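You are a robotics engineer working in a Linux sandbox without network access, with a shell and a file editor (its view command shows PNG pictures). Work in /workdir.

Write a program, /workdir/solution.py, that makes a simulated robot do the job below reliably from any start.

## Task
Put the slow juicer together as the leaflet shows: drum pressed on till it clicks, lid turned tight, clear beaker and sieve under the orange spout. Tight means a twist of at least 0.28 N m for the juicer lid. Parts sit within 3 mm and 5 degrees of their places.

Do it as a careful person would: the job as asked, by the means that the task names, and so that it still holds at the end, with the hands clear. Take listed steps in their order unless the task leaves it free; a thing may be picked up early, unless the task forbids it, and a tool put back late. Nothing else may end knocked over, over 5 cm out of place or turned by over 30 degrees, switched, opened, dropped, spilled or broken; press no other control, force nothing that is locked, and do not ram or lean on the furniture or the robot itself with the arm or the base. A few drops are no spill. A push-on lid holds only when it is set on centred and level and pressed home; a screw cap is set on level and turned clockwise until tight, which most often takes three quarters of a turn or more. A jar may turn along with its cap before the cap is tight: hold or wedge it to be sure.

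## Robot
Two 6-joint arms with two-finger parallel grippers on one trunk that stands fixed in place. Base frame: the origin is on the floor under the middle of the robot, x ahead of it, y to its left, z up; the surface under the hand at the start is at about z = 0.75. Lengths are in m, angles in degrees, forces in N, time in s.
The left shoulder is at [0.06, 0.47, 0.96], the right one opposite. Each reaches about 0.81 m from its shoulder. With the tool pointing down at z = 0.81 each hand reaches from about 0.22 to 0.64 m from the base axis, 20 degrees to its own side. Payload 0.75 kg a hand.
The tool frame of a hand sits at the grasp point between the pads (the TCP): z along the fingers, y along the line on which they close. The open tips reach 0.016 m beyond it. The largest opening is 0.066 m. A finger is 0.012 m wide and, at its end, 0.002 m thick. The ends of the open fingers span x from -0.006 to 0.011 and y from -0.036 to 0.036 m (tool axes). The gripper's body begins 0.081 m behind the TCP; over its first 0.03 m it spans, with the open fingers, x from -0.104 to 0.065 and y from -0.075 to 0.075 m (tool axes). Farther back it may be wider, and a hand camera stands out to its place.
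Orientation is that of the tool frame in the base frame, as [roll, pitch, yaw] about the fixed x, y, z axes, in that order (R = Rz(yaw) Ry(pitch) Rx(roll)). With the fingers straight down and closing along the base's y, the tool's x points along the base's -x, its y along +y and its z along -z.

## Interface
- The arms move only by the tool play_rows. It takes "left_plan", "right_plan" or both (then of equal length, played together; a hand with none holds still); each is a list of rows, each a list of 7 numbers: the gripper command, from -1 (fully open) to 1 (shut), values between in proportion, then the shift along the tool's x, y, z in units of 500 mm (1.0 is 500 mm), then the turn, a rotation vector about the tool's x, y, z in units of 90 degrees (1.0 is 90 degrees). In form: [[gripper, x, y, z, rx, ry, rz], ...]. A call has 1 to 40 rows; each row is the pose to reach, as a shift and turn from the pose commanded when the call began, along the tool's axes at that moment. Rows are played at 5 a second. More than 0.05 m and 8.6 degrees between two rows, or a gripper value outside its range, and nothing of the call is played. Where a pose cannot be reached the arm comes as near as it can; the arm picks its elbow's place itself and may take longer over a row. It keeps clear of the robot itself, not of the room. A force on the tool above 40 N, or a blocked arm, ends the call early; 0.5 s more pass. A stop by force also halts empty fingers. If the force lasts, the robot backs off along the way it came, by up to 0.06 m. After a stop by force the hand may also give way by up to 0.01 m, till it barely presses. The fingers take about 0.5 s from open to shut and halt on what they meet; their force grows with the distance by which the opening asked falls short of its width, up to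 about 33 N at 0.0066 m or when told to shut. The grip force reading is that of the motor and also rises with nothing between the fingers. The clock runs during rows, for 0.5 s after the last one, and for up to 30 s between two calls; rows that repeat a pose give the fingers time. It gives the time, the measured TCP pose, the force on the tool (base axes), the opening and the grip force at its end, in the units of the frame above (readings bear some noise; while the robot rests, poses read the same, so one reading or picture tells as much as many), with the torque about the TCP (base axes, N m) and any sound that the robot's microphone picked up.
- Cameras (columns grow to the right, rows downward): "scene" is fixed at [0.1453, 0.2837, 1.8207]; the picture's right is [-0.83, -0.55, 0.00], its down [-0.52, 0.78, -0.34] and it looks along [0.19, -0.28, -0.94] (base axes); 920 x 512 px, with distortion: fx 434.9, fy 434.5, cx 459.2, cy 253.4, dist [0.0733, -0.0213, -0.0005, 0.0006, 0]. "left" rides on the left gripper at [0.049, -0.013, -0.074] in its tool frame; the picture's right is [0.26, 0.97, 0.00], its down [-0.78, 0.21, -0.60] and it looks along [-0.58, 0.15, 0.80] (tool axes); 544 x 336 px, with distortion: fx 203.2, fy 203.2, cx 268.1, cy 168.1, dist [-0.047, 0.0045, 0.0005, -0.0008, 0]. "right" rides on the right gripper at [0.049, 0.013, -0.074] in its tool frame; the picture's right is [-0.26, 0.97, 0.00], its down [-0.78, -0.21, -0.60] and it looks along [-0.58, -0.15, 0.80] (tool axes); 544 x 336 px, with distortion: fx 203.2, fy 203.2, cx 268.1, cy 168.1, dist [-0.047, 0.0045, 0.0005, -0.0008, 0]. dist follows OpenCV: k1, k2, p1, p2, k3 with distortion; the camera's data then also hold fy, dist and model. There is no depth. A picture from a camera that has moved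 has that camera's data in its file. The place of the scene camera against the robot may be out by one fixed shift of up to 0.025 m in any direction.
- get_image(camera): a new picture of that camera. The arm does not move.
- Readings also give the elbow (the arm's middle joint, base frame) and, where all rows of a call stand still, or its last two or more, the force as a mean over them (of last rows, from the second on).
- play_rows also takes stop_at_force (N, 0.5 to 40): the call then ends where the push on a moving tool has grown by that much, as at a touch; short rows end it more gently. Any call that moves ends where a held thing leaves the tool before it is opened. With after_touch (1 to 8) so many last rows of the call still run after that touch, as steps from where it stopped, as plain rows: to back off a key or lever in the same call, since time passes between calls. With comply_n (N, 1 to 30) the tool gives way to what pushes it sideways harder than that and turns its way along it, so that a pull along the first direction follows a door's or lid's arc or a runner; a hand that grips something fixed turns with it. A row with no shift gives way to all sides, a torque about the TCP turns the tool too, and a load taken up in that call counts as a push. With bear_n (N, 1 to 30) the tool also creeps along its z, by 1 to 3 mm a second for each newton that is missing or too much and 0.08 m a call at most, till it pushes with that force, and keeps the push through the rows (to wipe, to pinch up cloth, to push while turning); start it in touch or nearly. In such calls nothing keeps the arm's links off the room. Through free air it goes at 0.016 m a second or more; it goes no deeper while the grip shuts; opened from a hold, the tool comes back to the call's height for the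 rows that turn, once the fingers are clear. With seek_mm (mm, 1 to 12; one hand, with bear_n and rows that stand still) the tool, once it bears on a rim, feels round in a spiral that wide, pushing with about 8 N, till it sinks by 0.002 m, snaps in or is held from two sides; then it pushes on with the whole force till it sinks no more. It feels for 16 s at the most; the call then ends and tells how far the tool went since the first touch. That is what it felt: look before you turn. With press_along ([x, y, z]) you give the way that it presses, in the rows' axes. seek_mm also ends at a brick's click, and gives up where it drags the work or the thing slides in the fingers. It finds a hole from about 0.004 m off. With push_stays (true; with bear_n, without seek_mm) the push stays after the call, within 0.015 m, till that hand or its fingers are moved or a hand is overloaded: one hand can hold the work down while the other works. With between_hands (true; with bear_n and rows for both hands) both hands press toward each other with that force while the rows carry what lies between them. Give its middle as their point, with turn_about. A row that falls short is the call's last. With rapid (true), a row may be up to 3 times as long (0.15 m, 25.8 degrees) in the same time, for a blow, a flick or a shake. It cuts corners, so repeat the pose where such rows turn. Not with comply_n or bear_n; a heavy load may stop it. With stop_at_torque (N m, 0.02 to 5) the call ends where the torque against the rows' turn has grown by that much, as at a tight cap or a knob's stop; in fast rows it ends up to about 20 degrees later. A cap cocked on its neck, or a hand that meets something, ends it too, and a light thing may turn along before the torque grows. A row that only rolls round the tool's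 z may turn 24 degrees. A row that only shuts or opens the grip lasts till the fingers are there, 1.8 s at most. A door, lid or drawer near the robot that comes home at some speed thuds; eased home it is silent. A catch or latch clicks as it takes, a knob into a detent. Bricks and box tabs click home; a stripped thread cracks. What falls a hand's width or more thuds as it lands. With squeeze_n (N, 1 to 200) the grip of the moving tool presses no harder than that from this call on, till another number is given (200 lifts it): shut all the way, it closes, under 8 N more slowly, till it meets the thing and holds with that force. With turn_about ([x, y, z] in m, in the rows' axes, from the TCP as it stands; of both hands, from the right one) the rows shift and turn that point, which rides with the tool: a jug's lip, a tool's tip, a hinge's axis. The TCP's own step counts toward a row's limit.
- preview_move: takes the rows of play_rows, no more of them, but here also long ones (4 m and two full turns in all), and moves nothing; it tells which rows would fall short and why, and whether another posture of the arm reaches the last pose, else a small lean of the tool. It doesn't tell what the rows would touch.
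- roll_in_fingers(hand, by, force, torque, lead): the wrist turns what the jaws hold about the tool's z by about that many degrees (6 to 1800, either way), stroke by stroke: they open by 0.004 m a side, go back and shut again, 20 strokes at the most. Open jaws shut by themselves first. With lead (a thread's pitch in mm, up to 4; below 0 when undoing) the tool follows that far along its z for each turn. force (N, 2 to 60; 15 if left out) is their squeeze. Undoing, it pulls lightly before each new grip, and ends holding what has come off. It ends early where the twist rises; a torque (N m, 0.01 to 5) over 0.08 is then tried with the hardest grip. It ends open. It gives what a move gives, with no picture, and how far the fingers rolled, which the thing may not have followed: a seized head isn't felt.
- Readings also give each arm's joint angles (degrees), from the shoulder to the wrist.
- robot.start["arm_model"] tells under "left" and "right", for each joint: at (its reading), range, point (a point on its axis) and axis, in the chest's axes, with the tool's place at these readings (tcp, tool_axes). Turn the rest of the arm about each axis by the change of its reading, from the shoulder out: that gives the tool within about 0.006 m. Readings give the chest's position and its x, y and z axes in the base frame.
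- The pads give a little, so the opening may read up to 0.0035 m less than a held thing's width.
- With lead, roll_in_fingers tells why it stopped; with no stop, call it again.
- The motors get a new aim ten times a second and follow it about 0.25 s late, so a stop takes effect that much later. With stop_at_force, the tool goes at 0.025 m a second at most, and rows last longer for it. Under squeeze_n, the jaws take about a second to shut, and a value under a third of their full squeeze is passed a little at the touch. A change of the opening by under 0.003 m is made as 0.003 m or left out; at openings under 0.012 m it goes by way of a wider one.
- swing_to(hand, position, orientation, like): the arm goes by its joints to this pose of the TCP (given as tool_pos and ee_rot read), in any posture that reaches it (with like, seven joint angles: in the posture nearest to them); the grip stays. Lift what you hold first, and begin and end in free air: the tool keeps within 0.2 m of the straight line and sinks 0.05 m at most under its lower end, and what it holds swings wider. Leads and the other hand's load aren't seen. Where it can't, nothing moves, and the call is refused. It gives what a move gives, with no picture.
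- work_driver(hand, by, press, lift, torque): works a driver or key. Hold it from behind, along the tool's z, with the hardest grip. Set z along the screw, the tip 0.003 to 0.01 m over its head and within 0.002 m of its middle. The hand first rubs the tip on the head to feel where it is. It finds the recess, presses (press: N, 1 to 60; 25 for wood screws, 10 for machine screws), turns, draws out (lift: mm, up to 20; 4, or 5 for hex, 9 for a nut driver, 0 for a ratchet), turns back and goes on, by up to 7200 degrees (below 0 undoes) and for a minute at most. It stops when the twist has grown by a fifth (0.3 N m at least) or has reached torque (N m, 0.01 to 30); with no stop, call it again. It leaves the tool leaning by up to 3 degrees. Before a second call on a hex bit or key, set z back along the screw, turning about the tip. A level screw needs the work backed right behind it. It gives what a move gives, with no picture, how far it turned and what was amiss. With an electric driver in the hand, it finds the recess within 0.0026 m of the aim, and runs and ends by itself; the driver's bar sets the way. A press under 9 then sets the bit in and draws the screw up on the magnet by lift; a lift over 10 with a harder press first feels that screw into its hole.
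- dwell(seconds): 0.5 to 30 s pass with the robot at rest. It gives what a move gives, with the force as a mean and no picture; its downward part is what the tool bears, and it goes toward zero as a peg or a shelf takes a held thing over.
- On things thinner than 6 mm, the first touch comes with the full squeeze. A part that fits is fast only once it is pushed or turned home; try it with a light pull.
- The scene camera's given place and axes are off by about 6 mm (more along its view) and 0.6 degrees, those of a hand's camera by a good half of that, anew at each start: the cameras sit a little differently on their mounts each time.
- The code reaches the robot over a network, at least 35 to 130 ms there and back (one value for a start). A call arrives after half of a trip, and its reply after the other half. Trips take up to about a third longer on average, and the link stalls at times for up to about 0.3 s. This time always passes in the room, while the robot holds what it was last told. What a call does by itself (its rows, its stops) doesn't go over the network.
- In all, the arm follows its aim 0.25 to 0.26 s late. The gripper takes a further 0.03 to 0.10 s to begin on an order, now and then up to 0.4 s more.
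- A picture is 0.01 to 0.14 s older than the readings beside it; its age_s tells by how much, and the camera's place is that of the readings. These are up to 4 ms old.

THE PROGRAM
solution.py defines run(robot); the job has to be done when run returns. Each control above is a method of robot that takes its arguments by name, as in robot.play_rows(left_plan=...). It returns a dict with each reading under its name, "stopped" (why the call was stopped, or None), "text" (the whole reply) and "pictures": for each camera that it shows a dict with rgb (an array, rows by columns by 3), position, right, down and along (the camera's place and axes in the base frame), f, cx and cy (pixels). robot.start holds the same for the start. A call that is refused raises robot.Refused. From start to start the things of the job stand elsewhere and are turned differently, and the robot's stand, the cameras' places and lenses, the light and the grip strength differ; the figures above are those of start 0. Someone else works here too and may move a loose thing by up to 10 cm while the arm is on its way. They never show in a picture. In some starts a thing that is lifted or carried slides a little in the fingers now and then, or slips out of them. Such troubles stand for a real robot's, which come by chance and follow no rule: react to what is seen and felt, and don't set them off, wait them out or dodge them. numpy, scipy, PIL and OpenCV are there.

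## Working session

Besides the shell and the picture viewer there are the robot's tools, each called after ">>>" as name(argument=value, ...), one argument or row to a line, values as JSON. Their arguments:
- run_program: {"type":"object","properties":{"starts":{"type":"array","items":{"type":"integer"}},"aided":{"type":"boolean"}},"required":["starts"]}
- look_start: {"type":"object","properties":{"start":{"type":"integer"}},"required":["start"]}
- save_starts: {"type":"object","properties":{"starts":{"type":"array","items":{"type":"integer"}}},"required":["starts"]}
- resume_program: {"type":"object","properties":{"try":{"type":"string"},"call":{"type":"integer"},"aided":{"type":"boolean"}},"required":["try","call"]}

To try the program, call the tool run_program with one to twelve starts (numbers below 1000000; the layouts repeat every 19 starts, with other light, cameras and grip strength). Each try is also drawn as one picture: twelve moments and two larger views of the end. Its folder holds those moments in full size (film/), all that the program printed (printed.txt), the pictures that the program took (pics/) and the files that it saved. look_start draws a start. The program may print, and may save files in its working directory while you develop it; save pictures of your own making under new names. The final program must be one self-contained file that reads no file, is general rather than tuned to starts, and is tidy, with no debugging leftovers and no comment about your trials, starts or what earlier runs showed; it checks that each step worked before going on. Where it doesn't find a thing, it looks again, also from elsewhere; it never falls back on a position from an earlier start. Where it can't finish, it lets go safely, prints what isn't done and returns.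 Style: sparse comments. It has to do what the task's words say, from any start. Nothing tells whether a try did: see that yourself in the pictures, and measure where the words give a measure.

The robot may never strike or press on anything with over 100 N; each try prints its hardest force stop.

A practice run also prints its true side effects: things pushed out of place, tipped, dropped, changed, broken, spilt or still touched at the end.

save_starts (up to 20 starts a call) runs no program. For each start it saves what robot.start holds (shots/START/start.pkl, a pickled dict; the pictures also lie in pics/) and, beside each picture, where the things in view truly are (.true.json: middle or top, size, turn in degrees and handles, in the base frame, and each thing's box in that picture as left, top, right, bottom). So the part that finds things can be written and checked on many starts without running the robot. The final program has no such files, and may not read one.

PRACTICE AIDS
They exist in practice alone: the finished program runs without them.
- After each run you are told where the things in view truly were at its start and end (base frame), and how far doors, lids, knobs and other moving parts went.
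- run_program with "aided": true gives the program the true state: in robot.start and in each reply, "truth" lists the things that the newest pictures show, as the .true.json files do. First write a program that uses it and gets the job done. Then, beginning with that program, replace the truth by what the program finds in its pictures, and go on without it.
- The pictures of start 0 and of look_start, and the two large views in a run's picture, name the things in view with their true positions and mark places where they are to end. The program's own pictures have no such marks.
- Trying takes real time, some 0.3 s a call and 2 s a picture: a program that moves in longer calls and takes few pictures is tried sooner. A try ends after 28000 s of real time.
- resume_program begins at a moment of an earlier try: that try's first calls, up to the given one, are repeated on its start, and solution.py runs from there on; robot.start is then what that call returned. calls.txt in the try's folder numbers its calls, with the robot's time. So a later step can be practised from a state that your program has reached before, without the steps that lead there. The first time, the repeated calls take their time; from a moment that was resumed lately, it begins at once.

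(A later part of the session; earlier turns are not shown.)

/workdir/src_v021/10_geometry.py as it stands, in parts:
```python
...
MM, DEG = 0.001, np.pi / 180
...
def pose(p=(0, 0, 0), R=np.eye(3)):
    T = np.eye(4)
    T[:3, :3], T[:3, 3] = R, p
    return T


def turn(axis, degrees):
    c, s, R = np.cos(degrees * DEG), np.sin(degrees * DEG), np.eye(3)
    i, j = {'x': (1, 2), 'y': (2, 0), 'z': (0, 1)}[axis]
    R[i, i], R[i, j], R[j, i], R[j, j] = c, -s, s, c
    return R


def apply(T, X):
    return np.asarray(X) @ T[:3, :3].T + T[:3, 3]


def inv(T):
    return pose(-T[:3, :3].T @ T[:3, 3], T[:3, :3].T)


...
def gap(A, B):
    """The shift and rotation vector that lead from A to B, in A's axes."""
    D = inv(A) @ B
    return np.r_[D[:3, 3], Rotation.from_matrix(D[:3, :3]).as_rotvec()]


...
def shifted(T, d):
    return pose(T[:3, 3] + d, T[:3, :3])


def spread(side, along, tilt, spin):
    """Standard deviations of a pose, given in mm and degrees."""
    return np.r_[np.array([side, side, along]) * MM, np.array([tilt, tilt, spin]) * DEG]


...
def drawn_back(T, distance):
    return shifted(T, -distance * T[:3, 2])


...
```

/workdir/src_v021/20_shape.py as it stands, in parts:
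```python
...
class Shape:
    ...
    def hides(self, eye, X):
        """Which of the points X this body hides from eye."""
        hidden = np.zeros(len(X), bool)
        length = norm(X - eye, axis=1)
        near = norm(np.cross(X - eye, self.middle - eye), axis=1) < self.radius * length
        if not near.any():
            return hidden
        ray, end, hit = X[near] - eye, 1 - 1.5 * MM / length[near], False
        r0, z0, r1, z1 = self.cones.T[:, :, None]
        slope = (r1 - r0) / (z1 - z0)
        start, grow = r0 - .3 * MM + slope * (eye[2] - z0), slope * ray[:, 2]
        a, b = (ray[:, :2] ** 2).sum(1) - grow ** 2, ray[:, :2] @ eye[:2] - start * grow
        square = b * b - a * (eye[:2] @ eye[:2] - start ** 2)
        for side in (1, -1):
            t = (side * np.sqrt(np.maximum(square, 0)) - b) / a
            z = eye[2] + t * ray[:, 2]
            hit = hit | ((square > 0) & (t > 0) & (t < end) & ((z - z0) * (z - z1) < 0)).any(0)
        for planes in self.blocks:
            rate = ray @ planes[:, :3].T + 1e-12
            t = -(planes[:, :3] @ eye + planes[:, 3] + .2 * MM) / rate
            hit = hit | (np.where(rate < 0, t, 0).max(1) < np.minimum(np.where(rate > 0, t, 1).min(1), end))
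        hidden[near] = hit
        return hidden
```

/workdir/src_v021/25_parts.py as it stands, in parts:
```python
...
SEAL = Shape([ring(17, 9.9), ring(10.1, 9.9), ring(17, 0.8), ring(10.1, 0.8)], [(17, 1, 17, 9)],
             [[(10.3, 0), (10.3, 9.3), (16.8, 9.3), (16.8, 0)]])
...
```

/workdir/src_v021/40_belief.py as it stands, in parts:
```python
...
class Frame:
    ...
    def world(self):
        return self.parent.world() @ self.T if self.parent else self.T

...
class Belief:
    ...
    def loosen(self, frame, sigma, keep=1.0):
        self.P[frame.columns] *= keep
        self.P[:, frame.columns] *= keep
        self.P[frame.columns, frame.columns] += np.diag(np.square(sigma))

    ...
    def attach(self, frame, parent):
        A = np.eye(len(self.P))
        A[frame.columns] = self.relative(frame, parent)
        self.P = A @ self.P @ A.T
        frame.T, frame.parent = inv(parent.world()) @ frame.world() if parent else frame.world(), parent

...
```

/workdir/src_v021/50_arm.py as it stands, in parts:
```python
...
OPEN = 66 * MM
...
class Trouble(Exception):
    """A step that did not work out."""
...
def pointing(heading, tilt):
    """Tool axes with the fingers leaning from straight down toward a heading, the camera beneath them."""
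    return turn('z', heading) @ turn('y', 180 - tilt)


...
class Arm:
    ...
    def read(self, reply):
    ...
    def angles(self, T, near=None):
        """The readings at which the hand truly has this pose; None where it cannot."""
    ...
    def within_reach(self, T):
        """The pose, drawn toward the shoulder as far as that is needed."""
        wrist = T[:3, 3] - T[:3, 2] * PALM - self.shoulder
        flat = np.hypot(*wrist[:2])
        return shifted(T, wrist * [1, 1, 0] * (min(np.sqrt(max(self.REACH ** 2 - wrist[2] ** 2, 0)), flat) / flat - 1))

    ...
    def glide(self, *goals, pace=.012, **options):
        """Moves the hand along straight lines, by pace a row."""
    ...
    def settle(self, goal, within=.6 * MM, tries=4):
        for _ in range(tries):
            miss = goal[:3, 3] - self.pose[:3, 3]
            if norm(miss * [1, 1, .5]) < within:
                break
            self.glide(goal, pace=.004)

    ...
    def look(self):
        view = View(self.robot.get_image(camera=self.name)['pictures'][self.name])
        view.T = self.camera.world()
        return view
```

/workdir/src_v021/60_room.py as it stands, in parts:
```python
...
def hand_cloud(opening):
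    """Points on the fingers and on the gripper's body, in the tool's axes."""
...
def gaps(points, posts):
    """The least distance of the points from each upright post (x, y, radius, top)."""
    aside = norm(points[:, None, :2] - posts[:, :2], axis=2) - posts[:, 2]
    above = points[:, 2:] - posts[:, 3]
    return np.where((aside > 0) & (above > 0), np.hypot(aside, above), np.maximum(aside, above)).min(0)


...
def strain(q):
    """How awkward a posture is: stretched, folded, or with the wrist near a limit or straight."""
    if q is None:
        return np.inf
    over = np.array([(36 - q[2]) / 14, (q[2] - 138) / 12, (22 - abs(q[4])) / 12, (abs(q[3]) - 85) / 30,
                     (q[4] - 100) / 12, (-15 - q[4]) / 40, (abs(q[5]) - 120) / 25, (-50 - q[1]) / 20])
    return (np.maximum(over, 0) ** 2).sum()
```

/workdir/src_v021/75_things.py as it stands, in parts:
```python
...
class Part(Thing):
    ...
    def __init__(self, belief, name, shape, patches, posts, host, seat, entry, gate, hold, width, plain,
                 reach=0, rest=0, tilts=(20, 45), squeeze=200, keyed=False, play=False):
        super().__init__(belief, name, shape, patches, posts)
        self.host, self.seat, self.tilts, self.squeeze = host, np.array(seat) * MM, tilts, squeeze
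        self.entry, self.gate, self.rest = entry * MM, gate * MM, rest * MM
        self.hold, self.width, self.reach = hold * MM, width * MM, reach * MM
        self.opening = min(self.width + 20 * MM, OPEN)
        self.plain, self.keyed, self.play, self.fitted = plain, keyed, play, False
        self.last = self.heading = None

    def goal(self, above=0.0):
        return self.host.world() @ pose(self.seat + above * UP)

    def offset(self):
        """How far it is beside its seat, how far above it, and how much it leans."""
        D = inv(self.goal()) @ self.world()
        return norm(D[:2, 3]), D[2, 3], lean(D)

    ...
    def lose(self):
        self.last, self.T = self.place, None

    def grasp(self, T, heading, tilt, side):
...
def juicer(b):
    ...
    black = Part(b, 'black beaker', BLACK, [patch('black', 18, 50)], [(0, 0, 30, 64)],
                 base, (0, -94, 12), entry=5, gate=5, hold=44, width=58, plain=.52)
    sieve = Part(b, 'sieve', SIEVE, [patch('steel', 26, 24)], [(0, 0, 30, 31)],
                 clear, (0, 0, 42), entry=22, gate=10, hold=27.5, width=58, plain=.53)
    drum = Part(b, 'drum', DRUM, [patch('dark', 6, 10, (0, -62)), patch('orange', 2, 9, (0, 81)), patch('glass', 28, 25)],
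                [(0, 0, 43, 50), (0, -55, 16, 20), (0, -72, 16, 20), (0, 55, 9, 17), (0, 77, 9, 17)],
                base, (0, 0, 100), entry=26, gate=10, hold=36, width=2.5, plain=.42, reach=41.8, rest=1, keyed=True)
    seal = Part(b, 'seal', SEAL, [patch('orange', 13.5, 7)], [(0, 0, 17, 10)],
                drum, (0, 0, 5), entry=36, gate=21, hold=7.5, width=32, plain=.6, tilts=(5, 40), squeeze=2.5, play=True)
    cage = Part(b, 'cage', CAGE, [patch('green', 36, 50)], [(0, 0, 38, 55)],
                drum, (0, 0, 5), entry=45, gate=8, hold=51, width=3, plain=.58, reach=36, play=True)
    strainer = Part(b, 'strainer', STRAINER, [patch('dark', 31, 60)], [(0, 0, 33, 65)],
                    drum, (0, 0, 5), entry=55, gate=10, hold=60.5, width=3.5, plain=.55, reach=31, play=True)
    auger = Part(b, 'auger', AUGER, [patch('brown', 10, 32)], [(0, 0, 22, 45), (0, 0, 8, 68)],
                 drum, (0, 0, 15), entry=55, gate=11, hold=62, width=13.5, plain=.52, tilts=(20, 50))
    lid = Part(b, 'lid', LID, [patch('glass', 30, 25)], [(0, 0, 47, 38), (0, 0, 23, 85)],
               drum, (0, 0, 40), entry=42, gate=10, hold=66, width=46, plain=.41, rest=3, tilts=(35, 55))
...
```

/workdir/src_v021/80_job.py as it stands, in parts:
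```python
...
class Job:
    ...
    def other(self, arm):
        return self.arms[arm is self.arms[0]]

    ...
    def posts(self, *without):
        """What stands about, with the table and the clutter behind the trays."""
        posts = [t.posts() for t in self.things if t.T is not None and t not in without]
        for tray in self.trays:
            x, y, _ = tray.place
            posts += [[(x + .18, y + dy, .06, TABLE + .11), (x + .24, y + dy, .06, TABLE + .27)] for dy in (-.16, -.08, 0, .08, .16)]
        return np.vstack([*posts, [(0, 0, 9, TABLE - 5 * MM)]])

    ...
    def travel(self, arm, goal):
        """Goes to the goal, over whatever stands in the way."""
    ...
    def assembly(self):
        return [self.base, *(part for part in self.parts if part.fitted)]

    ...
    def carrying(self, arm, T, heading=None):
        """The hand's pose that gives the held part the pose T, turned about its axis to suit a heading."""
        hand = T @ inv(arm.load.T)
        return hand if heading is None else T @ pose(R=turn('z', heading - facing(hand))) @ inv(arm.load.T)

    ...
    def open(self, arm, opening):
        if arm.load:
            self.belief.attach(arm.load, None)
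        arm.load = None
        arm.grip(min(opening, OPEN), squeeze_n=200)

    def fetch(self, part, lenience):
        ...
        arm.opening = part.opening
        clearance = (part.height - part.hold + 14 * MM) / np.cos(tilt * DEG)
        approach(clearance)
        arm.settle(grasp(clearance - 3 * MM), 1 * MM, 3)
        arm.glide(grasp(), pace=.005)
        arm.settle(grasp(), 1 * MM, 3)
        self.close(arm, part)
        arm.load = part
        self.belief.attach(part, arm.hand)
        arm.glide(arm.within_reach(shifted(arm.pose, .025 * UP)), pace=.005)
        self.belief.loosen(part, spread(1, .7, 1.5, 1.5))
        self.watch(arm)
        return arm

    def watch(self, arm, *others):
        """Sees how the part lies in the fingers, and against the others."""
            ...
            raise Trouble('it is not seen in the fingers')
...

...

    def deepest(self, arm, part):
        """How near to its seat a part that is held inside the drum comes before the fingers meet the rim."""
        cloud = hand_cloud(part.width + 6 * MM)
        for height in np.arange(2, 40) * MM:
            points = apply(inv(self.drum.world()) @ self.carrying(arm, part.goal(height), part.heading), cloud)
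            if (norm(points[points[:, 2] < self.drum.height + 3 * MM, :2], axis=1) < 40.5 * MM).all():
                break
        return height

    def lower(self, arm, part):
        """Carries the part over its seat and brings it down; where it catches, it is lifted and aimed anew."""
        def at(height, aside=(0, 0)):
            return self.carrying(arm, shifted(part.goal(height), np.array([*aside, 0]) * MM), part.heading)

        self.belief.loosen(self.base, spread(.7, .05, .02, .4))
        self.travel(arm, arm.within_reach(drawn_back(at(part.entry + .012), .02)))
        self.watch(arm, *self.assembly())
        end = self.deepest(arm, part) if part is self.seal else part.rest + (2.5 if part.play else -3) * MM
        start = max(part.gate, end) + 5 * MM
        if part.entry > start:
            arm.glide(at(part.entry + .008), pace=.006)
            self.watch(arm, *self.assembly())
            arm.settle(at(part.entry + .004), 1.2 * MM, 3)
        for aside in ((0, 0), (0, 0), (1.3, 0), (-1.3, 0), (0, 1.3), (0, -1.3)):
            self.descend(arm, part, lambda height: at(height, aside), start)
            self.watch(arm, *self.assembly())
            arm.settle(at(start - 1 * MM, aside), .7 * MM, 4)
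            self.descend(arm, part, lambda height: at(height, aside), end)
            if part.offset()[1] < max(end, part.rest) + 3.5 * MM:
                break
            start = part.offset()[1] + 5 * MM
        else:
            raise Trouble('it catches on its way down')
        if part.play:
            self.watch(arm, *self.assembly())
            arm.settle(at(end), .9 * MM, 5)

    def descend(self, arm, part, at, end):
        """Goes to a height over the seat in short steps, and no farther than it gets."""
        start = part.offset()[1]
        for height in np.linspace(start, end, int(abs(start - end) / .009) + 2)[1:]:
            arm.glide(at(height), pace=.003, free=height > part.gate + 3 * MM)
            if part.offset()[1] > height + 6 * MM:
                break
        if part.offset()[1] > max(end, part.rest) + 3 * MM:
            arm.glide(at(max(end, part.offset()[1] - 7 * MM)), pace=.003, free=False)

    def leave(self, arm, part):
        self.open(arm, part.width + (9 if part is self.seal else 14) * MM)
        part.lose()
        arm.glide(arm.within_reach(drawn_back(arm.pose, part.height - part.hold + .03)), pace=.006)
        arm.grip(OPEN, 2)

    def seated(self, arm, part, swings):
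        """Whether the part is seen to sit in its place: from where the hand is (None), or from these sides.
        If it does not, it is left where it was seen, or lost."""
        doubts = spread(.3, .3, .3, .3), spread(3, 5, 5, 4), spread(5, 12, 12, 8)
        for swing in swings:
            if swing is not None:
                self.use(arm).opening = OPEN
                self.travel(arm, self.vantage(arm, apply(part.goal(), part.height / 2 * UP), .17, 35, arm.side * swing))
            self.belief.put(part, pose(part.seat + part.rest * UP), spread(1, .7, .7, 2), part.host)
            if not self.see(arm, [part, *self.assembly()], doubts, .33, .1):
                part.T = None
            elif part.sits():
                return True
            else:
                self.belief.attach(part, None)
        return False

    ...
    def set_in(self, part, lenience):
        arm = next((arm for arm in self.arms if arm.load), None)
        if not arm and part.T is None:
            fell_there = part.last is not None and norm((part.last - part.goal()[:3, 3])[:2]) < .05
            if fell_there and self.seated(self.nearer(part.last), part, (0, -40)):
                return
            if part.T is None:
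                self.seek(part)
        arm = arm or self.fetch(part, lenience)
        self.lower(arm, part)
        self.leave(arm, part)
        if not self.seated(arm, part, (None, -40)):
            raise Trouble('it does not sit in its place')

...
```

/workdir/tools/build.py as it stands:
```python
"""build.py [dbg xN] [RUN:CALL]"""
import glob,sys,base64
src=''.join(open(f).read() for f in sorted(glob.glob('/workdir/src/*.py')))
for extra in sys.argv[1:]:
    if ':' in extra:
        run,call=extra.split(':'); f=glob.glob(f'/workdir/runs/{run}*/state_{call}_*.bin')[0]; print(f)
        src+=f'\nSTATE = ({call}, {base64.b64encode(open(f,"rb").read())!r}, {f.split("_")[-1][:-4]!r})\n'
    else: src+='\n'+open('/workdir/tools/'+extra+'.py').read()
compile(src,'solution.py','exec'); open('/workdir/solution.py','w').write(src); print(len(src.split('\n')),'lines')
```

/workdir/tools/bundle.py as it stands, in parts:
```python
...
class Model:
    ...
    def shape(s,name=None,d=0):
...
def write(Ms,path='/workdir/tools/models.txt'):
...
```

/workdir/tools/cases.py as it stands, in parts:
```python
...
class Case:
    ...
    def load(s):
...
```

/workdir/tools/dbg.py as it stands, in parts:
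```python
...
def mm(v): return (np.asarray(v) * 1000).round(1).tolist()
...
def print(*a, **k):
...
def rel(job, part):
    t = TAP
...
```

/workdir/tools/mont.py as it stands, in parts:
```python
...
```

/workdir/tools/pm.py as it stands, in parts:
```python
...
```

View /workdir/view/m.png

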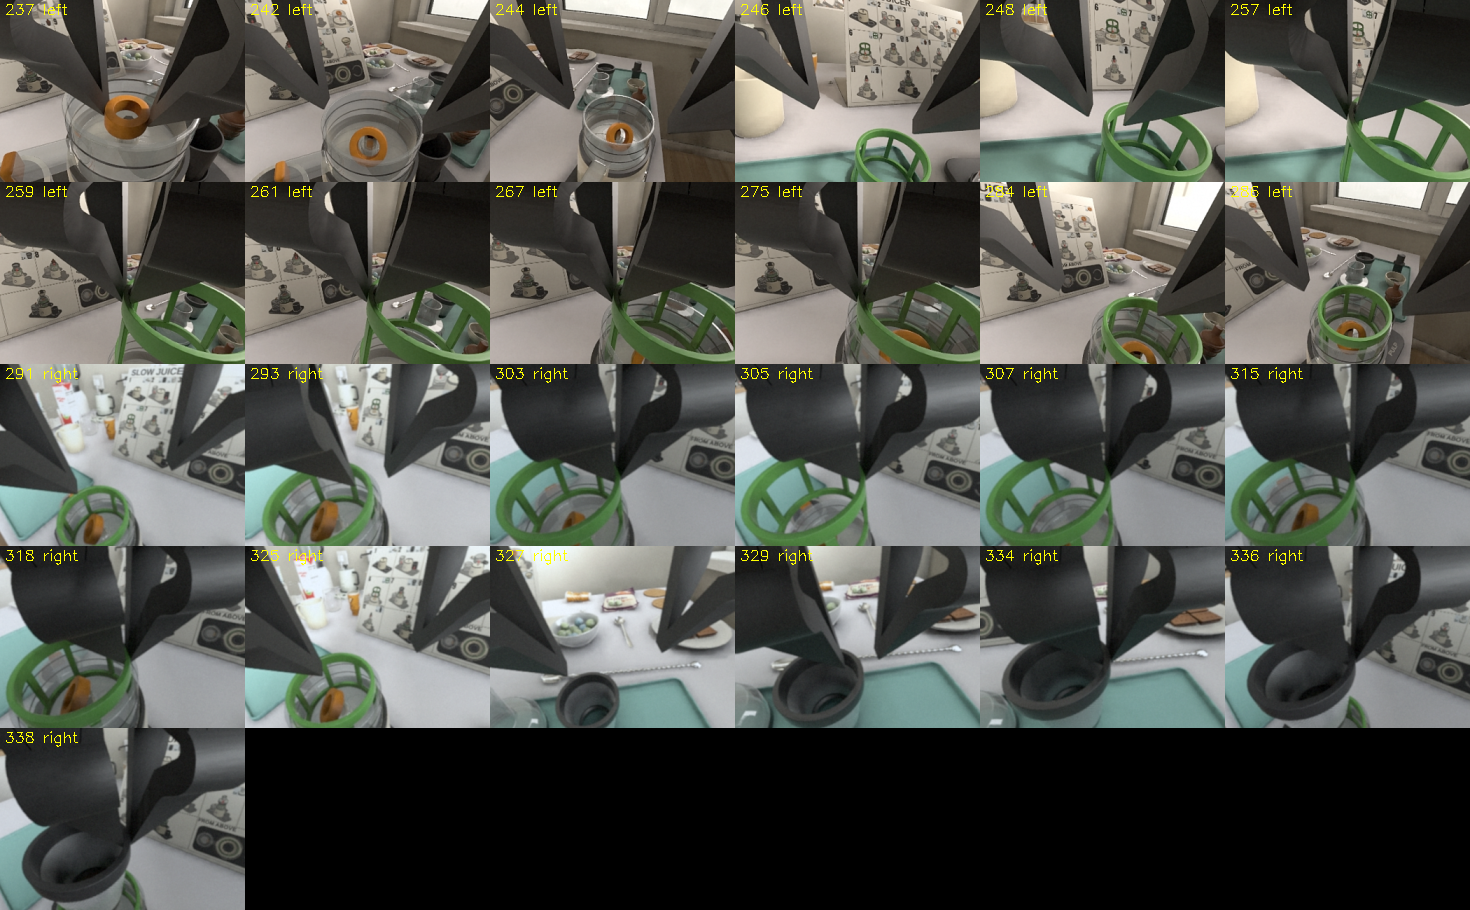

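```bash
cd /workdir; cat > tools/seatstats.py <<'E'
import glob,sys,re,collections
S=collections.defaultdict(list)
for pat in sys.argv[1:]:
  for f in sorted(glob.glob(f'/workdir/runs/{pat}*/log.txt')):
    L=open(f).read().split('\n')
    for i,l in enumerate(L):
        if 'SEATED' in l:
            part=re.search(r'SEATED (.*?) (belief|unknown)',l).group(1); n=l.split(']')[0]
            sh=[re.search(r'fit \D* ?([\d.]+)',k).group(1)[1:] for k in L[max(0,i-8):i] if k.startswith(n+']') and ' fit ' in k]
            S[part].append(('!' if 'NOT' in l else '')+(sh[0] if sh else '?'))
for k,v in S.items(): print(k.ljust(13),' '.join(v))
E
python3 tools/seatstats.py 019 020 022; python3 tools/pm.py 021_start39 "range(180,290)" .7 6 "(100,40,450,300)"
```

```text
clear beaker  .56 .70 .61 .61 .51 .47 .67 .64 .53 .71 .49 .62 .62 .69 .67
black beaker  .82 .73 .66 .64 .70 .78 .70 .76 .75 .70 .78 .77 .78 .68 .69
sieve         .78 .88 .81 .83 .76 .69 .83 .80 .76 .84 .71 .82 .83 .87 .86
drum          .61 .73 .71 .69 .57 .54 .70 .68 .65 .71 .54 .69 .68 .72 .70
seal          .40 .83 .87 .84 .81 .85 .87 .84 .84 .84 .87 .88 .88 .79
cage          .66 .77 .74 .73 .66 .76 .77 .67 .76 .64 .73 .68 .79 .77
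strainer      .80 .69 .68 .61 .65 .71 .76 .70 .76 .82 .76 .80 .71 .74
auger         .75 .69 !.56 .77 .63 .59 .66 .74 .71 .66 .70 .71 .78 .58 .61
lid           .61 .54 .50 .47 .46 .48 .61 .59 .57 .61 .58 .66 .50 .50
feed cone     .83 .71 .62 .66 .74 .72 .77 .75 .78 .79 .68 .72 .74 .73
pusher        .61 .54 !.49 .62 !.47 .61 .53 .58 .61 .59 .77 .90 .96 .71 .68 .74
```

View /workdir/view/m.png

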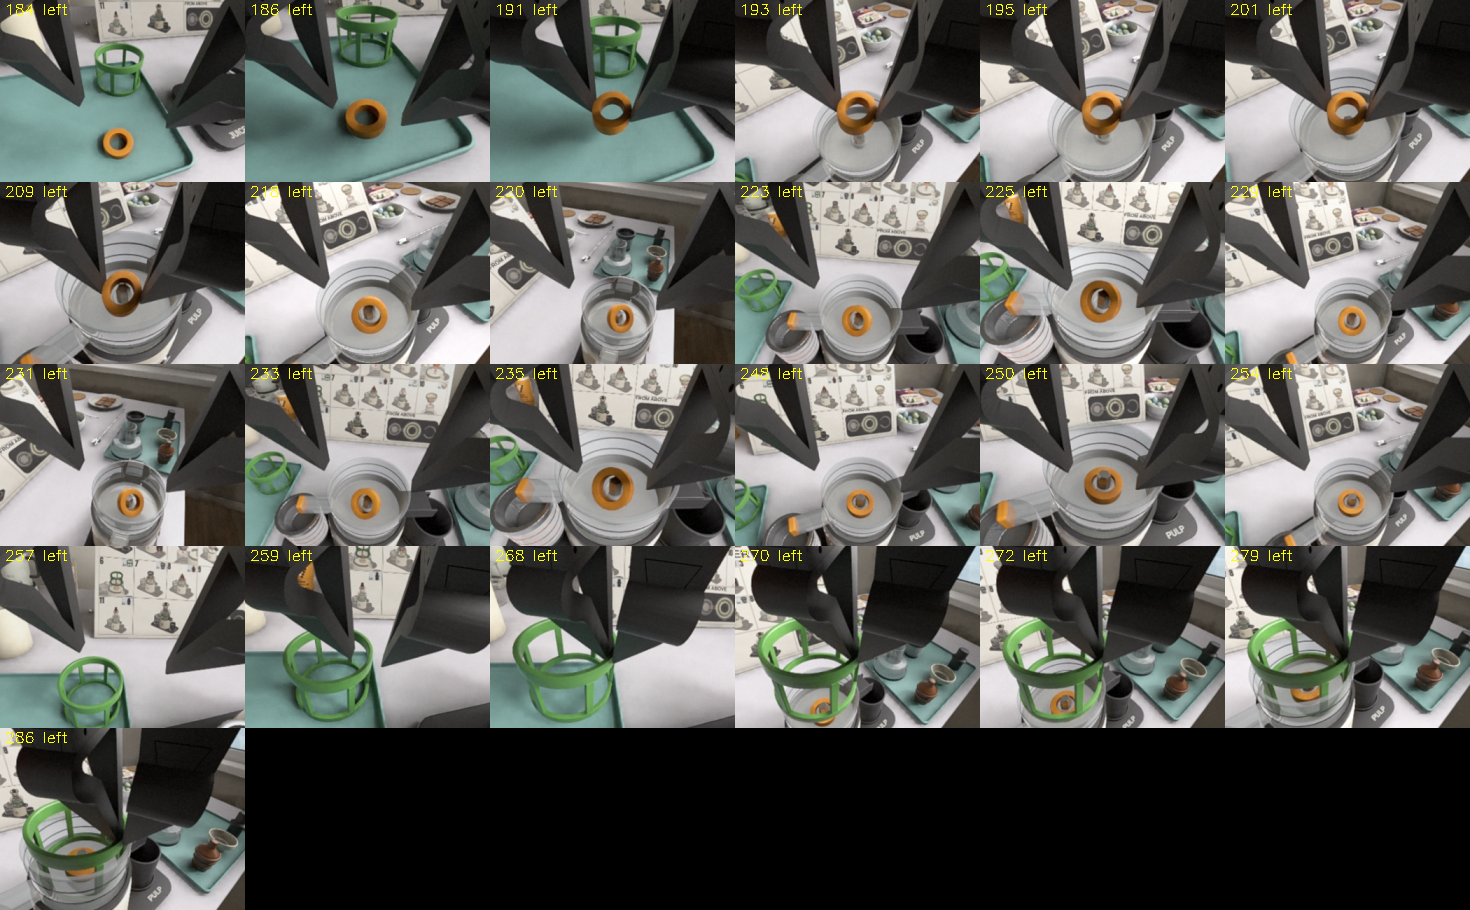

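```bash
cd /workdir; python3 - <<'E'
import re
def sub(f,a,b):
    s=open(f).read(); assert s.count(a)==1,(f,a,s.count(a)); open(f,'w').write(s.replace(a,b))
sub('src/20_shape.py','''        hidden[near] = hit
        return hidden
''','''        hidden[near] = hit
        return hidden


class Squashed:
    """A shape that is pressed to a share of its size along one way."""

    def __init__(self, shape, way, share):
        self.shape, (self.forth, self.back) = shape, (np.eye(3) + (s - 1) * np.outer(way, way) for s in (share, 1 / share))

    def edges(self, eye):
        points, tangents, kinds, groups = self.shape.edges(eye @ self.back)
        return points @ self.forth, tangents @ self.forth, kinds, groups

    def hides(self, eye, X):
        return self.shape.hides(eye @ self.back, X @ self.back)
''')
sub('src/75_things.py','''        self.last = self.heading = None
''','''        self.own_shape, self.last, self.heading = shape, None, None
''')
sub('src/75_things.py','''        self.last, self.T = self.place, None
''','''        self.last, self.T, self.shape = self.place, None, self.own_shape
''')
sub('src/75_things.py','width=32, plain=.6,','width=32, plain=.66,')
s=open('src/80_job.py').read()
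a=s.index('    def lower(self'); b=s.index('    def leave(self')
s=s[:a]+'''    def lower(self, arm, part):
        """Carries the part over its seat and brings it down; where it catches, it is lifted and aimed anew."""
        self.belief.loosen(self.base, spread(.7, .05, .02, .4))
        self.travel(arm, arm.within_reach(drawn_back(self.over_seat(arm, part.entry + .012), .02)))
        self.watch(arm, *self.assembly())
        end = self.deepest(arm) if part is self.seal else part.rest + (2.5 if part.play else -3) * MM
        start = max(part.gate, end) + 5 * MM
        if part.entry > start:
            arm.glide(self.over_seat(arm, part.entry + .008), pace=.006)
            self.watch(arm, *self.assembly())
            arm.settle(self.over_seat(arm, part.entry + .004), 1.2 * MM, 3)
        for _ in range(4):
            self.descend(arm, start)
            self.watch(arm, *self.assembly())
            arm.settle(self.over_seat(arm, start - 1 * MM), .7 * MM, 4)
            if not self.descend(arm, end):
                self.wiggle(arm)
                self.descend(arm, end)
            self.watch(arm, *self.assembly())
            _, above, leaning = part.offset()
            if above < max(end, part.rest) + 3 * MM and leaning < 5:
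                break
            start = max(above, end) + 6 * MM
        else:
            raise Trouble('it catches on its way down')
        if part.play:
            arm.settle(self.over_seat(arm, end), .9 * MM, 5)

    def descend(self, arm, end):
        """Goes to a height over the seat in short steps, and tells whether the part got there."""
        part = arm.load
        start = part.offset()[1]
        for height in np.linspace(start, end, int(abs(start - end) / .007) + 2)[1:]:
            arm.glide(self.over_seat(arm, height), pace=.003, free=height > part.gate + 3 * MM)
            if part.offset()[1] > height + 4.5 * MM:
                break
        return part.offset()[1] < max(end, part.rest) + 2.5 * MM

    def wiggle(self, arm):
        """Bears lightly on whatever the part has caught on, while circling and twisting it."""
        part, path = arm.load, []
        height = part.offset()[1] - 3 * MM
        axis, hand = part.goal(height), self.over_seat(arm, height)
        for k in range(17):
            aside = turn('z', 45 * k)[:, 0] * min(1 + k / 5, 3, 16 - k) * MM
            path.append(axis @ pose(aside, turn('z', 0 if part.keyed else 7 * np.sin(k / 8 * np.pi))) @ inv(axis) @ hand)
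        arm.glide(*path, pace=.006, free=False)

'''+s[b:]
s=s.replace('''    def deepest(self, arm, part):
        """How near to its seat a part that is held inside the drum comes before the fingers meet the rim."""
        cloud = hand_cloud(part.width + 6 * MM)
        for height in np.arange(2, 40) * MM:
            points = apply(inv(self.drum.world()) @ self.carrying(arm, part.goal(height), part.heading), cloud)
''','''    def over_seat(self, arm, height):
        return self.carrying(arm, arm.load.goal(height), arm.load.heading)

    def deepest(self, arm):
        """How near to its seat a part that is held inside the drum comes before the fingers meet the rim."""
        cloud = hand_cloud(arm.load.width + 6 * MM)
        for height in np.arange(2, 40) * MM:
            points = apply(inv(self.drum.world()) @ self.over_seat(arm, height), cloud)
''')
s=s.replace('''        self.belief.attach(part, arm.hand)
        arm.glide(arm.within_reach(shifted(arm.pose, .025''','''        self.belief.attach(part, arm.hand)
        if part is self.seal:
            part.shape = Squashed(SEAL, part.T[1, :3], arm.width / (34 * MM))
        arm.glide(arm.within_reach(shifted(arm.pose, .025''')
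s=s.replace('doubts, .33, .1):','doubts, part.plain - .04 - lenience, .1):').replace('def seated(self, arm, part, swings):','def seated(self, arm, part, swings, lenience):').replace('part, (0, -40)):','part, (0, -40), lenience):').replace('part, (None, -40)):','part, (None, -40), lenience):')
open('src/80_job.py','w').write(s)
E
cat > tools/x5.py <<'E'

def mount(job, part):
    arm = job.fetch(part, 0)
    job.travel(arm, arm.within_reach(drawn_back(job.over_seat(arm, part.entry + .012), .02)))
    job.watch(arm, *job.assembly())
    seat, h0 = part.seat.copy(), part.heading
    for k, (dx, dy, dh) in enumerate([(0,0,0),(0,0,5),(0,0,10),(0,0,15),(0,0,20),(0,0,-5),(0,0,-10),(1.5,0,0),(-1.5,0,0),(0,1.5,0),(0,-1.5,0),(2.5,0,5),(-2.5,0,5),(0,2.5,5),(0,-2.5,5)]):
        part.seat = seat + np.array([dx, dy, 0]) * MM; part.heading = h0 + dh
        job.descend(arm, 15 * MM); job.watch(arm, *job.assembly())
        arm.settle(job.over_seat(arm, 14 * MM), .7 * MM, 4)
        ok = job.descend(arm, -3 * MM); o1 = mm(gap(part.goal(), part.world())[:3]); ok2 = None
        if not ok:
            job.wiggle(arm); ok2 = job.descend(arm, -3 * MM)
        job.watch(arm, *job.assembly())
        print('TRIAL', dx, dy, dh, ok, o1, ok2, rel(job, part), 'tilt', round(np.arccos(-arm.pose[2,2]) / DEG))
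    raise SystemError
Job.mount = mount
E
python3 tools/build.py dbg x5 022_start43:113
```

```text
/workdir/runs/022_start43/state_113_before_sieve.bin
1636 lines
```

>>> resume_program(
  try="022_start43",
  call=113,
  aided=true,
)

```text
start 43: the program ran to its end; ended at 540 s after 180 calls; force stops 0; side effects: sj sieve is still touched; picture: runs/023_start43/film.png
truly, at the start (base frame, m): slow juicer base middle [0.55, 0.005, 0.813], turned -90.0 degrees; green wiper cage middle [0.499, 0.208, 0.781], turned -90.0 degrees; clear juice beaker middle [0.387, 0.414, 0.786], turned -90.0 degrees; froth sieve middle [0.387, 0.32, 0.769], turned -90.0 degrees; orange seal middle [0.387, 0.238, 0.759], turned -90.0 degrees; cone strainer middle [0.496, -0.321, 0.786], turned -90.0 degrees; black pulp beaker middle [0.496, -0.415, 0.786], turned -90.0 degrees; brown auger middle [0.378, -0.205, 0.788], turned -90.0 degrees; cream feed cone middle [0.384, -0.297, 0.771], turned -90.0 degrees; black pusher middle [0.384, -0.391, 0.79], turned -90.0 degrees; juicing drum middle [0.499, 0.365, 0.779], turned -90.0 degrees; juicer lid middle [0.49, -0.211, 0.796], turned -90.0 degrees; left juicer tray middle [0.445, 0.31, 0.756], turned -90.0 degrees; right juicer tray middle [0.44, -0.305, 0.756], turned -90.0 degrees; juicer leaflet middle [0.755, 0.005, 0.883], turned -90.0 degrees
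truly, at the end (base frame, m): slow juicer base middle [0.421, 0.007, 0.813], turned -84.0 degrees; green wiper cage middle [0.499, 0.208, 0.781], turned -90.0 degrees; clear juice beaker middle [0.412, 0.097, 0.796], turned -119.0 degrees; froth sieve middle [0.413, 0.094, 0.823], turned -89.0 degrees; orange seal middle [0.387, 0.238, 0.759], turned -90.0 degrees; cone strainer middle [0.496, -0.321, 0.786], turned -90.0 degrees; black pulp beaker middle [0.431, -0.086, 0.794], turned -40.0 degrees; brown auger middle [0.378, -0.205, 0.788], turned -90.0 degrees; cream feed cone middle [0.384, -0.297, 0.771], turned -90.0 degrees; black pusher middle [0.384, -0.391, 0.79], turned -90.0 degrees; juicing drum middle [0.499, 0.365, 0.779], turned -90.0 degrees; juicer lid middle [0.49, -0.211, 0.796], turned -90.0 degrees; left juicer tray middle [0.445, 0.31, 0.756], turned -90.0 degrees; juicer leaflet middle [0.755, 0.005, 0.883], turned -90.0 degrees; mug middle [0.62, 0.395, 0.797], turned 110.0 degrees; right juicer tray middle [0.44, -0.305, 0.756], turned -90.0 degrees
[139] TRIAL 0 0 0 True [0.3, 0.1, -0.7] None sieve belief [0.5, 0.0, -0.7] 0.4 true [0.8, -0.6, 0.0] 0 yaw -6.0 tilt 20
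[151] TRIAL 0 0 5 False [1.6, -1.4, 3.8] False sieve belief [1.2, -3.4, 2.9] 5.1 true [1.5, -3.7, 0.0] 5 yaw -3.0 tilt 21
[161] TRIAL 0 0 10 False [0.2, -4.2, 4.7] False sieve belief [3.0, -4.1, 5.0] 3.3 true [3.4, -3.9, 2.0] 4 yaw 1.0 tilt 16
[174] TRIAL 0 0 15 False [1.8, -2.4, 4.5] True sieve belief [1.3, -1.2, -0.5] 0.3 true [1.6, -2.7, 0.0] 1 yaw 5.0 tilt 13
[186] TRIAL 0 0 20 True [0.3, -1.3, -0.5] None sieve belief [0.3, -1.3, -0.6] 0.5 true [0.6, -2.6, 0.0] 0 yaw 10.0 tilt 13
[197] TRIAL 0 0 -5 False [2.3, -2.6, 4.0] True sieve belief [0.7, -1.2, 0.1] 1.6 true [0.7, -1.6, 0.0] 2 yaw -15.0 tilt 13
[207] TRIAL 0 0 -10 False [-1.4, -1.3, 4.0] True sieve belief [0.8, -1.5, 1.9] 3.6 true [1.7, -1.7, -1.0] 5 yaw -21.0 tilt 11
[218] TRIAL 1.5 0 0 True [-0.5, -1.1, -0.6] None sieve belief [-0.6, -1.1, -0.4] 0.5 true [1.2, -1.8, 0.0] 0 yaw -11.0 tilt 7
[229] TRIAL -1.5 0 0 True [0.6, -0.7, -0.8] None sieve belief [0.4, -0.5, -0.7] 0.6 true [1.2, -1.5, 0.0] 0 yaw -11.0 tilt 7
[237] TRIAL 0 1.5 0 True [0.2, -0.7, -0.4] None sieve belief [1.0, -1.5, -0.4] 0.2 true [1.8, -2.2, 0.0] 1 yaw -11.0 tilt 7
[250] TRIAL 0 -1.5 0 False [-0.1, -3.3, 9.8] False sieve belief [2.7, -4.3, 5.4] 1.3 true [3.2, -4.4, 6.0] 1 yaw -11.0 tilt 9
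[263] TRIAL 2.5 0 5 False [2.3, -3.7, 12.1] False sieve belief [-0.1, -0.6, 9.4] 1.3 true [0.3, -0.8, 9.0] 2 yaw -6.0 tilt 7
[273] TRIAL -2.5 0 5 True [1.4, -0.5, -0.3] None sieve belief [2.1, -0.9, -0.6] 0.5 true [2.2, -1.5, 0.0] 1 yaw -6.0 tilt 6
[282] TRIAL 0 2.5 5 False [0.1, -3.4, 9.7] False sieve belief [-0.5, -1.3, 6.6] 1.5 true [-0.1, -2.0, 6.0] 3 yaw -6.0 tilt 6
[293] TRIAL 0 -2.5 5 True [0.5, -3.8, 2.3] None sieve belief [0.4, -3.6, 2.5] 0.8 true [1.1, -4.1, 3.0] 0 yaw -5.0 tilt 9
[293] CRASH Traceback (most recent call last):
  File "solution.py", line 1611, in run
    if STATE: tap.first = STATE[0]; resume(thawed(base64.b64decode(STATE[1]), tap), STATE[2])
```

```bash
cd /workdir; awk '$1=="[139]",$1=="[174]"' runs/023_start43/log.txt | cut -c1-150 | head -60; ls runs/023_start43/pics | head -5;  python3 tools/pm.py 023_start43 "[139,151,161,250,263,293]" 1.6 3 "(110,90,430,336)"
```

```text
[139]    fit sieve 0.84 d0.1; base 0.73 d0.2; clear  0.67 d0.2
[139]    fit sieve 0.83 d0.1; base 0.74 d0.2; clear  0.67 d0.2
[139]     watch sieve belief [0.5, 0.0, -0.7] 0.4 true [0.8, -0.6, 0.0] 0 yaw -6.0
[139] TRIAL 0 0 0 True [0.3, 0.1, -0.7] None sieve belief [0.5, 0.0, -0.7] 0.4 true [0.8, -0.6, 0.0] 0 yaw -6.0 tilt 20
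[140]      move l 6 by [-0.7, 0.0, 4.8] miss [0.1, -1.7, 3.7] F [-0.3, -0.3, -0.1] w 56.9  off [0.1, -2.0, 8.3]
[141]      move l 1 by [-0.2, 1.7, 1.5] miss [0.3, -0.8, -0.2] F [4.4, -4.0, -0.5] w 56.9  off [0.4, -1.1, 9.6]
[142]      move l 2 by [-0.4, 0.7, 5.5] miss [-0.4, -1.2, 2.6] F [-2.8, 1.1, -1.0] w 56.9  off [-0.4, -1.5, 17.7]
[143]    fit sieve 0.84 d0.1; base 0.73 d1.4; clear  0.67 d1.4
[143]    fit sieve 0.84 d0.1; base 0.73 d1.5; clear  0.67 d1.5
[143]     watch sieve belief [-1.6, -1.2, 17.3] 0.4 true [-1.3, -1.4, 18.0] 0 yaw -1.0
[144]      move l 1 by [1.5, 1.1, -3.2] miss [2.5, 0.3, 1.0] F [1.9, -1.4, -0.5] w 56.9  off [2.6, -0.1, 15.1]
[145]      move l 1 by [-2.5, -0.3, -1.1] miss [0.5, -0.3, -0.5] F [2.2, -2.3, 0.1] w 56.9  off [0.5, -0.4, 13.5]
[146]      move l 2 by [-0.4, 0.4, -5.5] miss [0.2, -0.4, 0.6] F [-0.5, 0.4, -0.3] w 56.9  off [0.1, -0.3, 8.5]
[147]      move l 3 by [-0.1, 0.4, -6.1] miss [0.5, 0.2, 2.7] F [-2.9, 0.9, 1.9] w 56.8  off [0.6, 0.1, 5.2]
[148]      move l 3 by [-0.4, -0.1, -8.1] miss [1.4, -0.7, 6.7] F [-3.4, 2.0, 4.4] w 56.5  off [1.6, -1.4, 3.8]
[149]      move l 25 by [-1.5, 0.6, -2.9] miss [0.5, -2.1, 2.1] F [2.2, -1.9, 0.1] w 56.3  off [0.4, -2.4, 3.0]
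[150]      move l 3 by [-0.4, 2.2, -6.0] miss [0.2, -2.4, 5.6] F [-0.2, -0.1, 5.0] w 56.3  off [0.2, -3.0, 2.6]
[151]    fit sieve 0.82 d1.3; base 0.71 d1.0; clear  0.65 d1.0
[151]    fit sieve 0.84 d1.9; base 0.71 d1.0; clear  0.66 d1.0
[151]     watch sieve belief [1.2, -3.4, 2.9] 5.1 true [1.5, -3.7, 0.0] 5 yaw -3.0
[151] TRIAL 0 0 5 False [1.6, -1.4, 3.8] False sieve belief [1.2, -3.4, 2.9] 5.1 true [1.5, -3.7, 0.0] 5 yaw -3.0 tilt 21
[152]      move l 9 by [-0.4, -0.1, 6.2] miss [-0.3, -0.4, -0.2] F [3.6, -1.7, -2.0] w 56.3  off [-0.3, -0.5, 8.8]
[153]      move l 3 by [0.1, 0.5, 6.1] miss [-0.8, 0.4, -1.1] F [0.8, -0.8, -1.4] w 56.3  off [-0.9, 0.5, 13.8]
[154]    fit sieve 0.82 d0.3; base 0.74 d0.9; clear  0.38 d0.9
[154]    fit sieve 0.82 d1.0; base 0.73 d0.9; clear  0.37 d0.9
[154]     watch sieve belief [-0.5, -0.5, 14.1] 0.3 true [0.7, -1.6, 14.0] 0 yaw 2.0
[155]      move l 2 by [0.6, 0.4, -5.7] miss [0.3, -1.5, 3.7] F [2.3, -2.3, 0.3] w 56.3  off [0.3, -1.9, 12.2]
[156]      move l 4 by [-0.3, 1.5, -9.4] miss [0.3, -0.6, 3.2] F [-2.9, 3.7, 1.1] w 56.3  off [0.4, -0.9, 6.0]
[157]      move l 4 by [-0.2, 0.7, -8.9] miss [0.4, -3.3, 7.7] F [-4.2, 3.8, 4.6] w 56.3  off [0.2, -4.2, 4.7]
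[158]      move l 25 by [-0.4, 3.2, -3.0] miss [-0.1, -0.7, 3.6] F [-2.7, 2.7, 0.7] w 56.2  off [0.0, -0.9, 5.3]
[159]      move l 2 by [0.1, 0.7, -4.1] miss [1.7, -1.3, 3.3] F [1.2, -1.5, 0.9] w 56.2  off [1.8, -1.9, 4.6]
[160]      move l 3 by [-1.7, 1.4, -7.5] miss [2.7, -1.7, 7.1] F [-4.0, 3.4, 2.9] w 56.2  off [2.9, -2.6, 4.2]
[161]    fit sieve 0.84 d1.0; base 0.73 d0.9; clear  0.37 d1.1
[161]    fit sieve 0.85 d1.7; base 0.73 d0.7; clear  0.35 d0.9
[161]     watch sieve belief [3.0, -4.1, 5.0] 3.3 true [3.4, -3.9, 2.0] 4 yaw 1.0
[161] TRIAL 0 0 10 False [0.2, -4.2, 4.7] False sieve belief [3.0, -4.1, 5.0] 3.3 true [3.4, -3.9, 2.0] 4 yaw 1.0 tilt 16
[162]      move l 8 by [-2.5, 1.8, 5.1] miss [0.4, -0.2, 0.1] F [-0.8, 0.7, -0.7] w 56.2  off [0.4, -0.2, 10.0]
[163]      move l 2 by [-0.5, 0.0, 5.0] miss [0.4, -0.5, 0.5] F [1.9, -3.0, 0.2] w 56.2  off [0.3, -0.8, 15.5]
[164]    fit sieve 0.81 d0.3; base 0.74 d1.8; clear  0.38 d1.7
[164]    fit sieve 0.81 d0.9; base 0.74 d1.8; clear  0.37 d1.7
[164]     watch sieve belief [0.7, 0.5, 15.0] 0.7 true [1.9, 0.3, 15.0] 1 yaw 6.0
[165]      move l 1 by [-0.4, -1.0, -0.9] miss [-0.1, 1.4, 0.6] F [-3.4, 3.8, -1.0] w 56.2  off [0.2, 1.3, 14.7]
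[166]      move l 1 by [0.0, -1.4, -0.6] miss [-0.6, 0.7, -1.2] F [-0.5, 0.7, -1.0] w 56.2  off [-0.8, 0.8, 12.8]
[167]      move l 1 by [0.6, -0.7, 1.2] miss [2.2, -1.5, 3.1] F [-0.1, 0.4, 0.4] w 56.2  off [2.0, -2.0, 17.1]
[168]      move l 2 by [-2.2, 1.5, -3.1] miss [0.4, 0.0, -2.7] F [0.9, -1.0, 0.1] w 56.2  off [0.3, 0.1, 11.3]
[169]      move l 2 by [-0.3, 0.1, -4.8] miss [0.3, -1.0, 3.2] F [-1.6, 2.2, 1.2] w 56.2  off [0.4, -1.2, 9.8]
[170]      move l 3 by [-0.2, 1.0, -7.9] miss [0.3, -1.0, 2.9] F [-2.9, 2.7, 1.2] w 56.1  off [0.3, -1.4, 4.7]
[171]      move l 3 by [-0.2, 1.1, -7.7] miss [1.6, -1.8, 7.4] F [-3.0, 3.0, 5.2] w 56.1  off [1.8, -2.4, 4.5]
[172]      move l 25 by [-1.7, 1.8, -2.9] miss [0.3, 1.1, -1.1] F [-1.9, 2.2, -1.6] w 56.0  off [0.4, 1.2, 0.4]
[173]      move l 2 by [-0.3, -1.1, -3.4] miss [0.9, -0.8, 2.8] F [-0.5, 1.2, 0.3] w 56.0  off [0.9, -1.1, -0.2]
[174]    fit sieve 0.84 d0.3; base 0.75 d0.5; clear  0.65 d0.4
140_right.json
140_right.png
144_left.json
144_left.png
146_left.json
```

View /workdir/view/m.png

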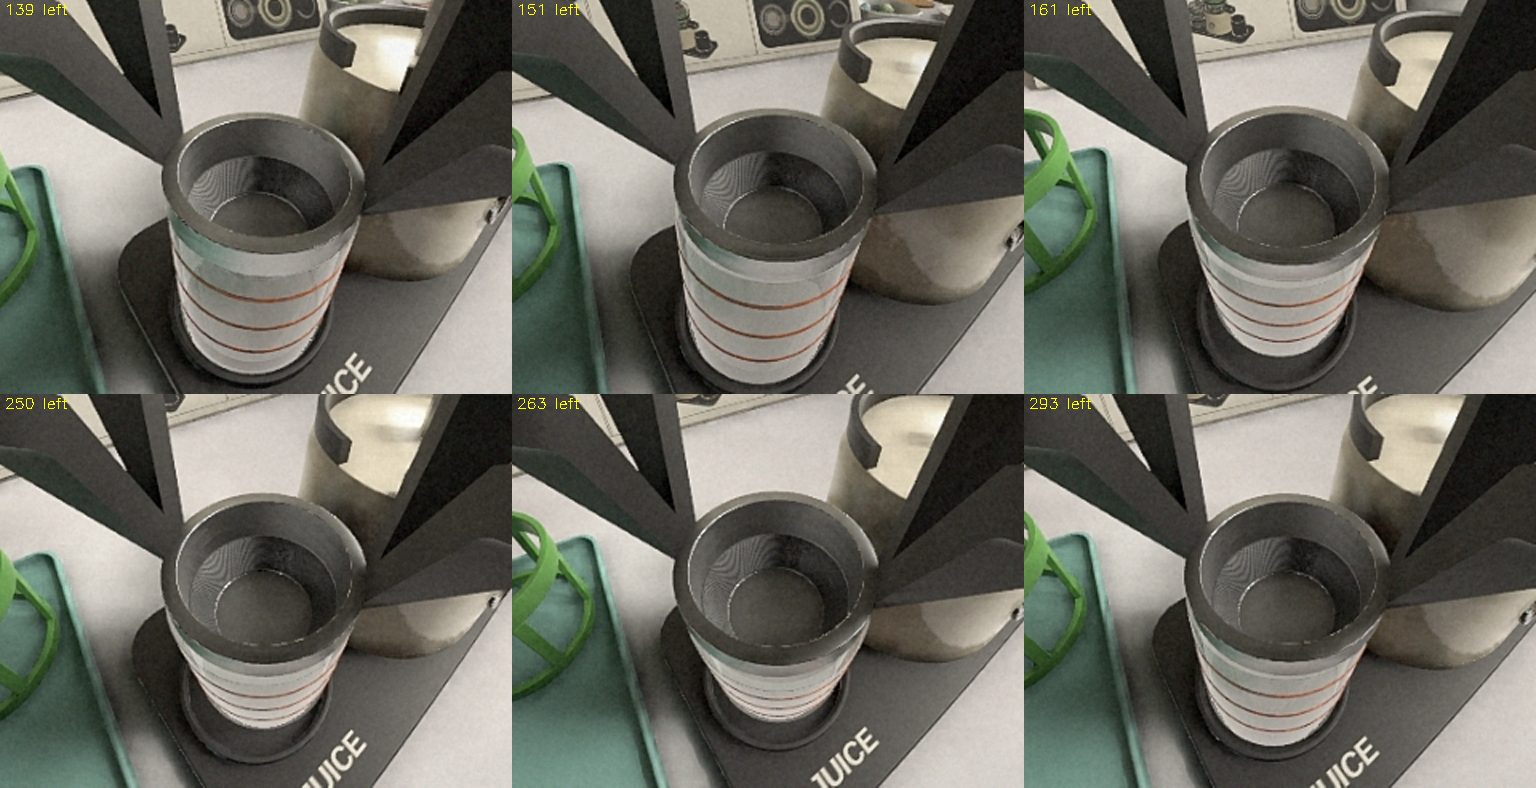

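```bash
cd /workdir; cat > tools/x5.py <<'E'

def mount(job, part):
    arm = job.fetch(part, 0)
    job.travel(arm, arm.within_reach(drawn_back(job.over_seat(arm, part.entry + .012), .02)))
    job.watch(arm, *job.assembly())
    o = job.other(arm)
    p = part.goal(.03)[:3, 3]
    best = None
    for hd in (85, 80, 90, 95, 100):
      for tl in (50, 45, 40, 55):
        R = pointing(hd, tl); ray = R @ [-np.sin(30 * DEG), -.1, np.cos(30 * DEG)]
        for x in (.0,):
            T = pose(p - ray * .15 - R @ o.camera.T[:3, 3], R)
            print('  cand', hd, tl, strain(o.angles(T)), gaps(apply(T, hand_cloud(OPEN)), job.posts(part)).min())
    hd = 115
    R = pointing(hd, 45); ray = R @ [-np.sin(30 * DEG), -.1, np.cos(30 * DEG)]
    opts = []
    for hd in range(60, 170, 5):
      for tl in (50, 45, 40, 35):
        for d in (.13, .15, .17, .19):
            R = pointing(hd, tl); ray = R @ [-np.sin(30 * DEG), -.1, np.cos(30 * DEG)]
            T = pose(p - ray * d - R @ o.camera.T[:3, 3], R)
            g = gaps(apply(T, hand_cloud(OPEN)), job.posts(part)).min()
            if g > .008: opts.append((strain(o.angles(T)) * .1 + d * 10 - tl / 50, hd, tl, d, T))
    c = min(opts, key=lambda c: c[0]); print('VIEW', c[:4])
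    job.travel(o, c[4]); o.look()
    h0 = part.heading
    for k, dh in enumerate([0, 5, 10]):
        part.heading = h0 + dh
        job.descend(arm, 15 * MM); job.watch(arm, *job.assembly()); o.look()
        arm.settle(job.over_seat(arm, 14 * MM), .7 * MM, 4)
        ok = job.descend(arm, -3 * MM); o1 = mm(gap(part.goal(), part.world())[:3]); o.look()
        job.watch(arm, *job.assembly())
        print('TRIAL', dh, ok, o1, rel(job, part), 'tilt', round(np.arccos(-arm.pose[2,2]) / DEG))
    job.descend(arm, 15 * MM); o.look()
    raise SystemError
Job.mount = mount
E
python3 tools/build.py dbg x5 022_start43:113
```

```text
/workdir/runs/022_start43/state_113_before_sieve.bin
1656 lines
```

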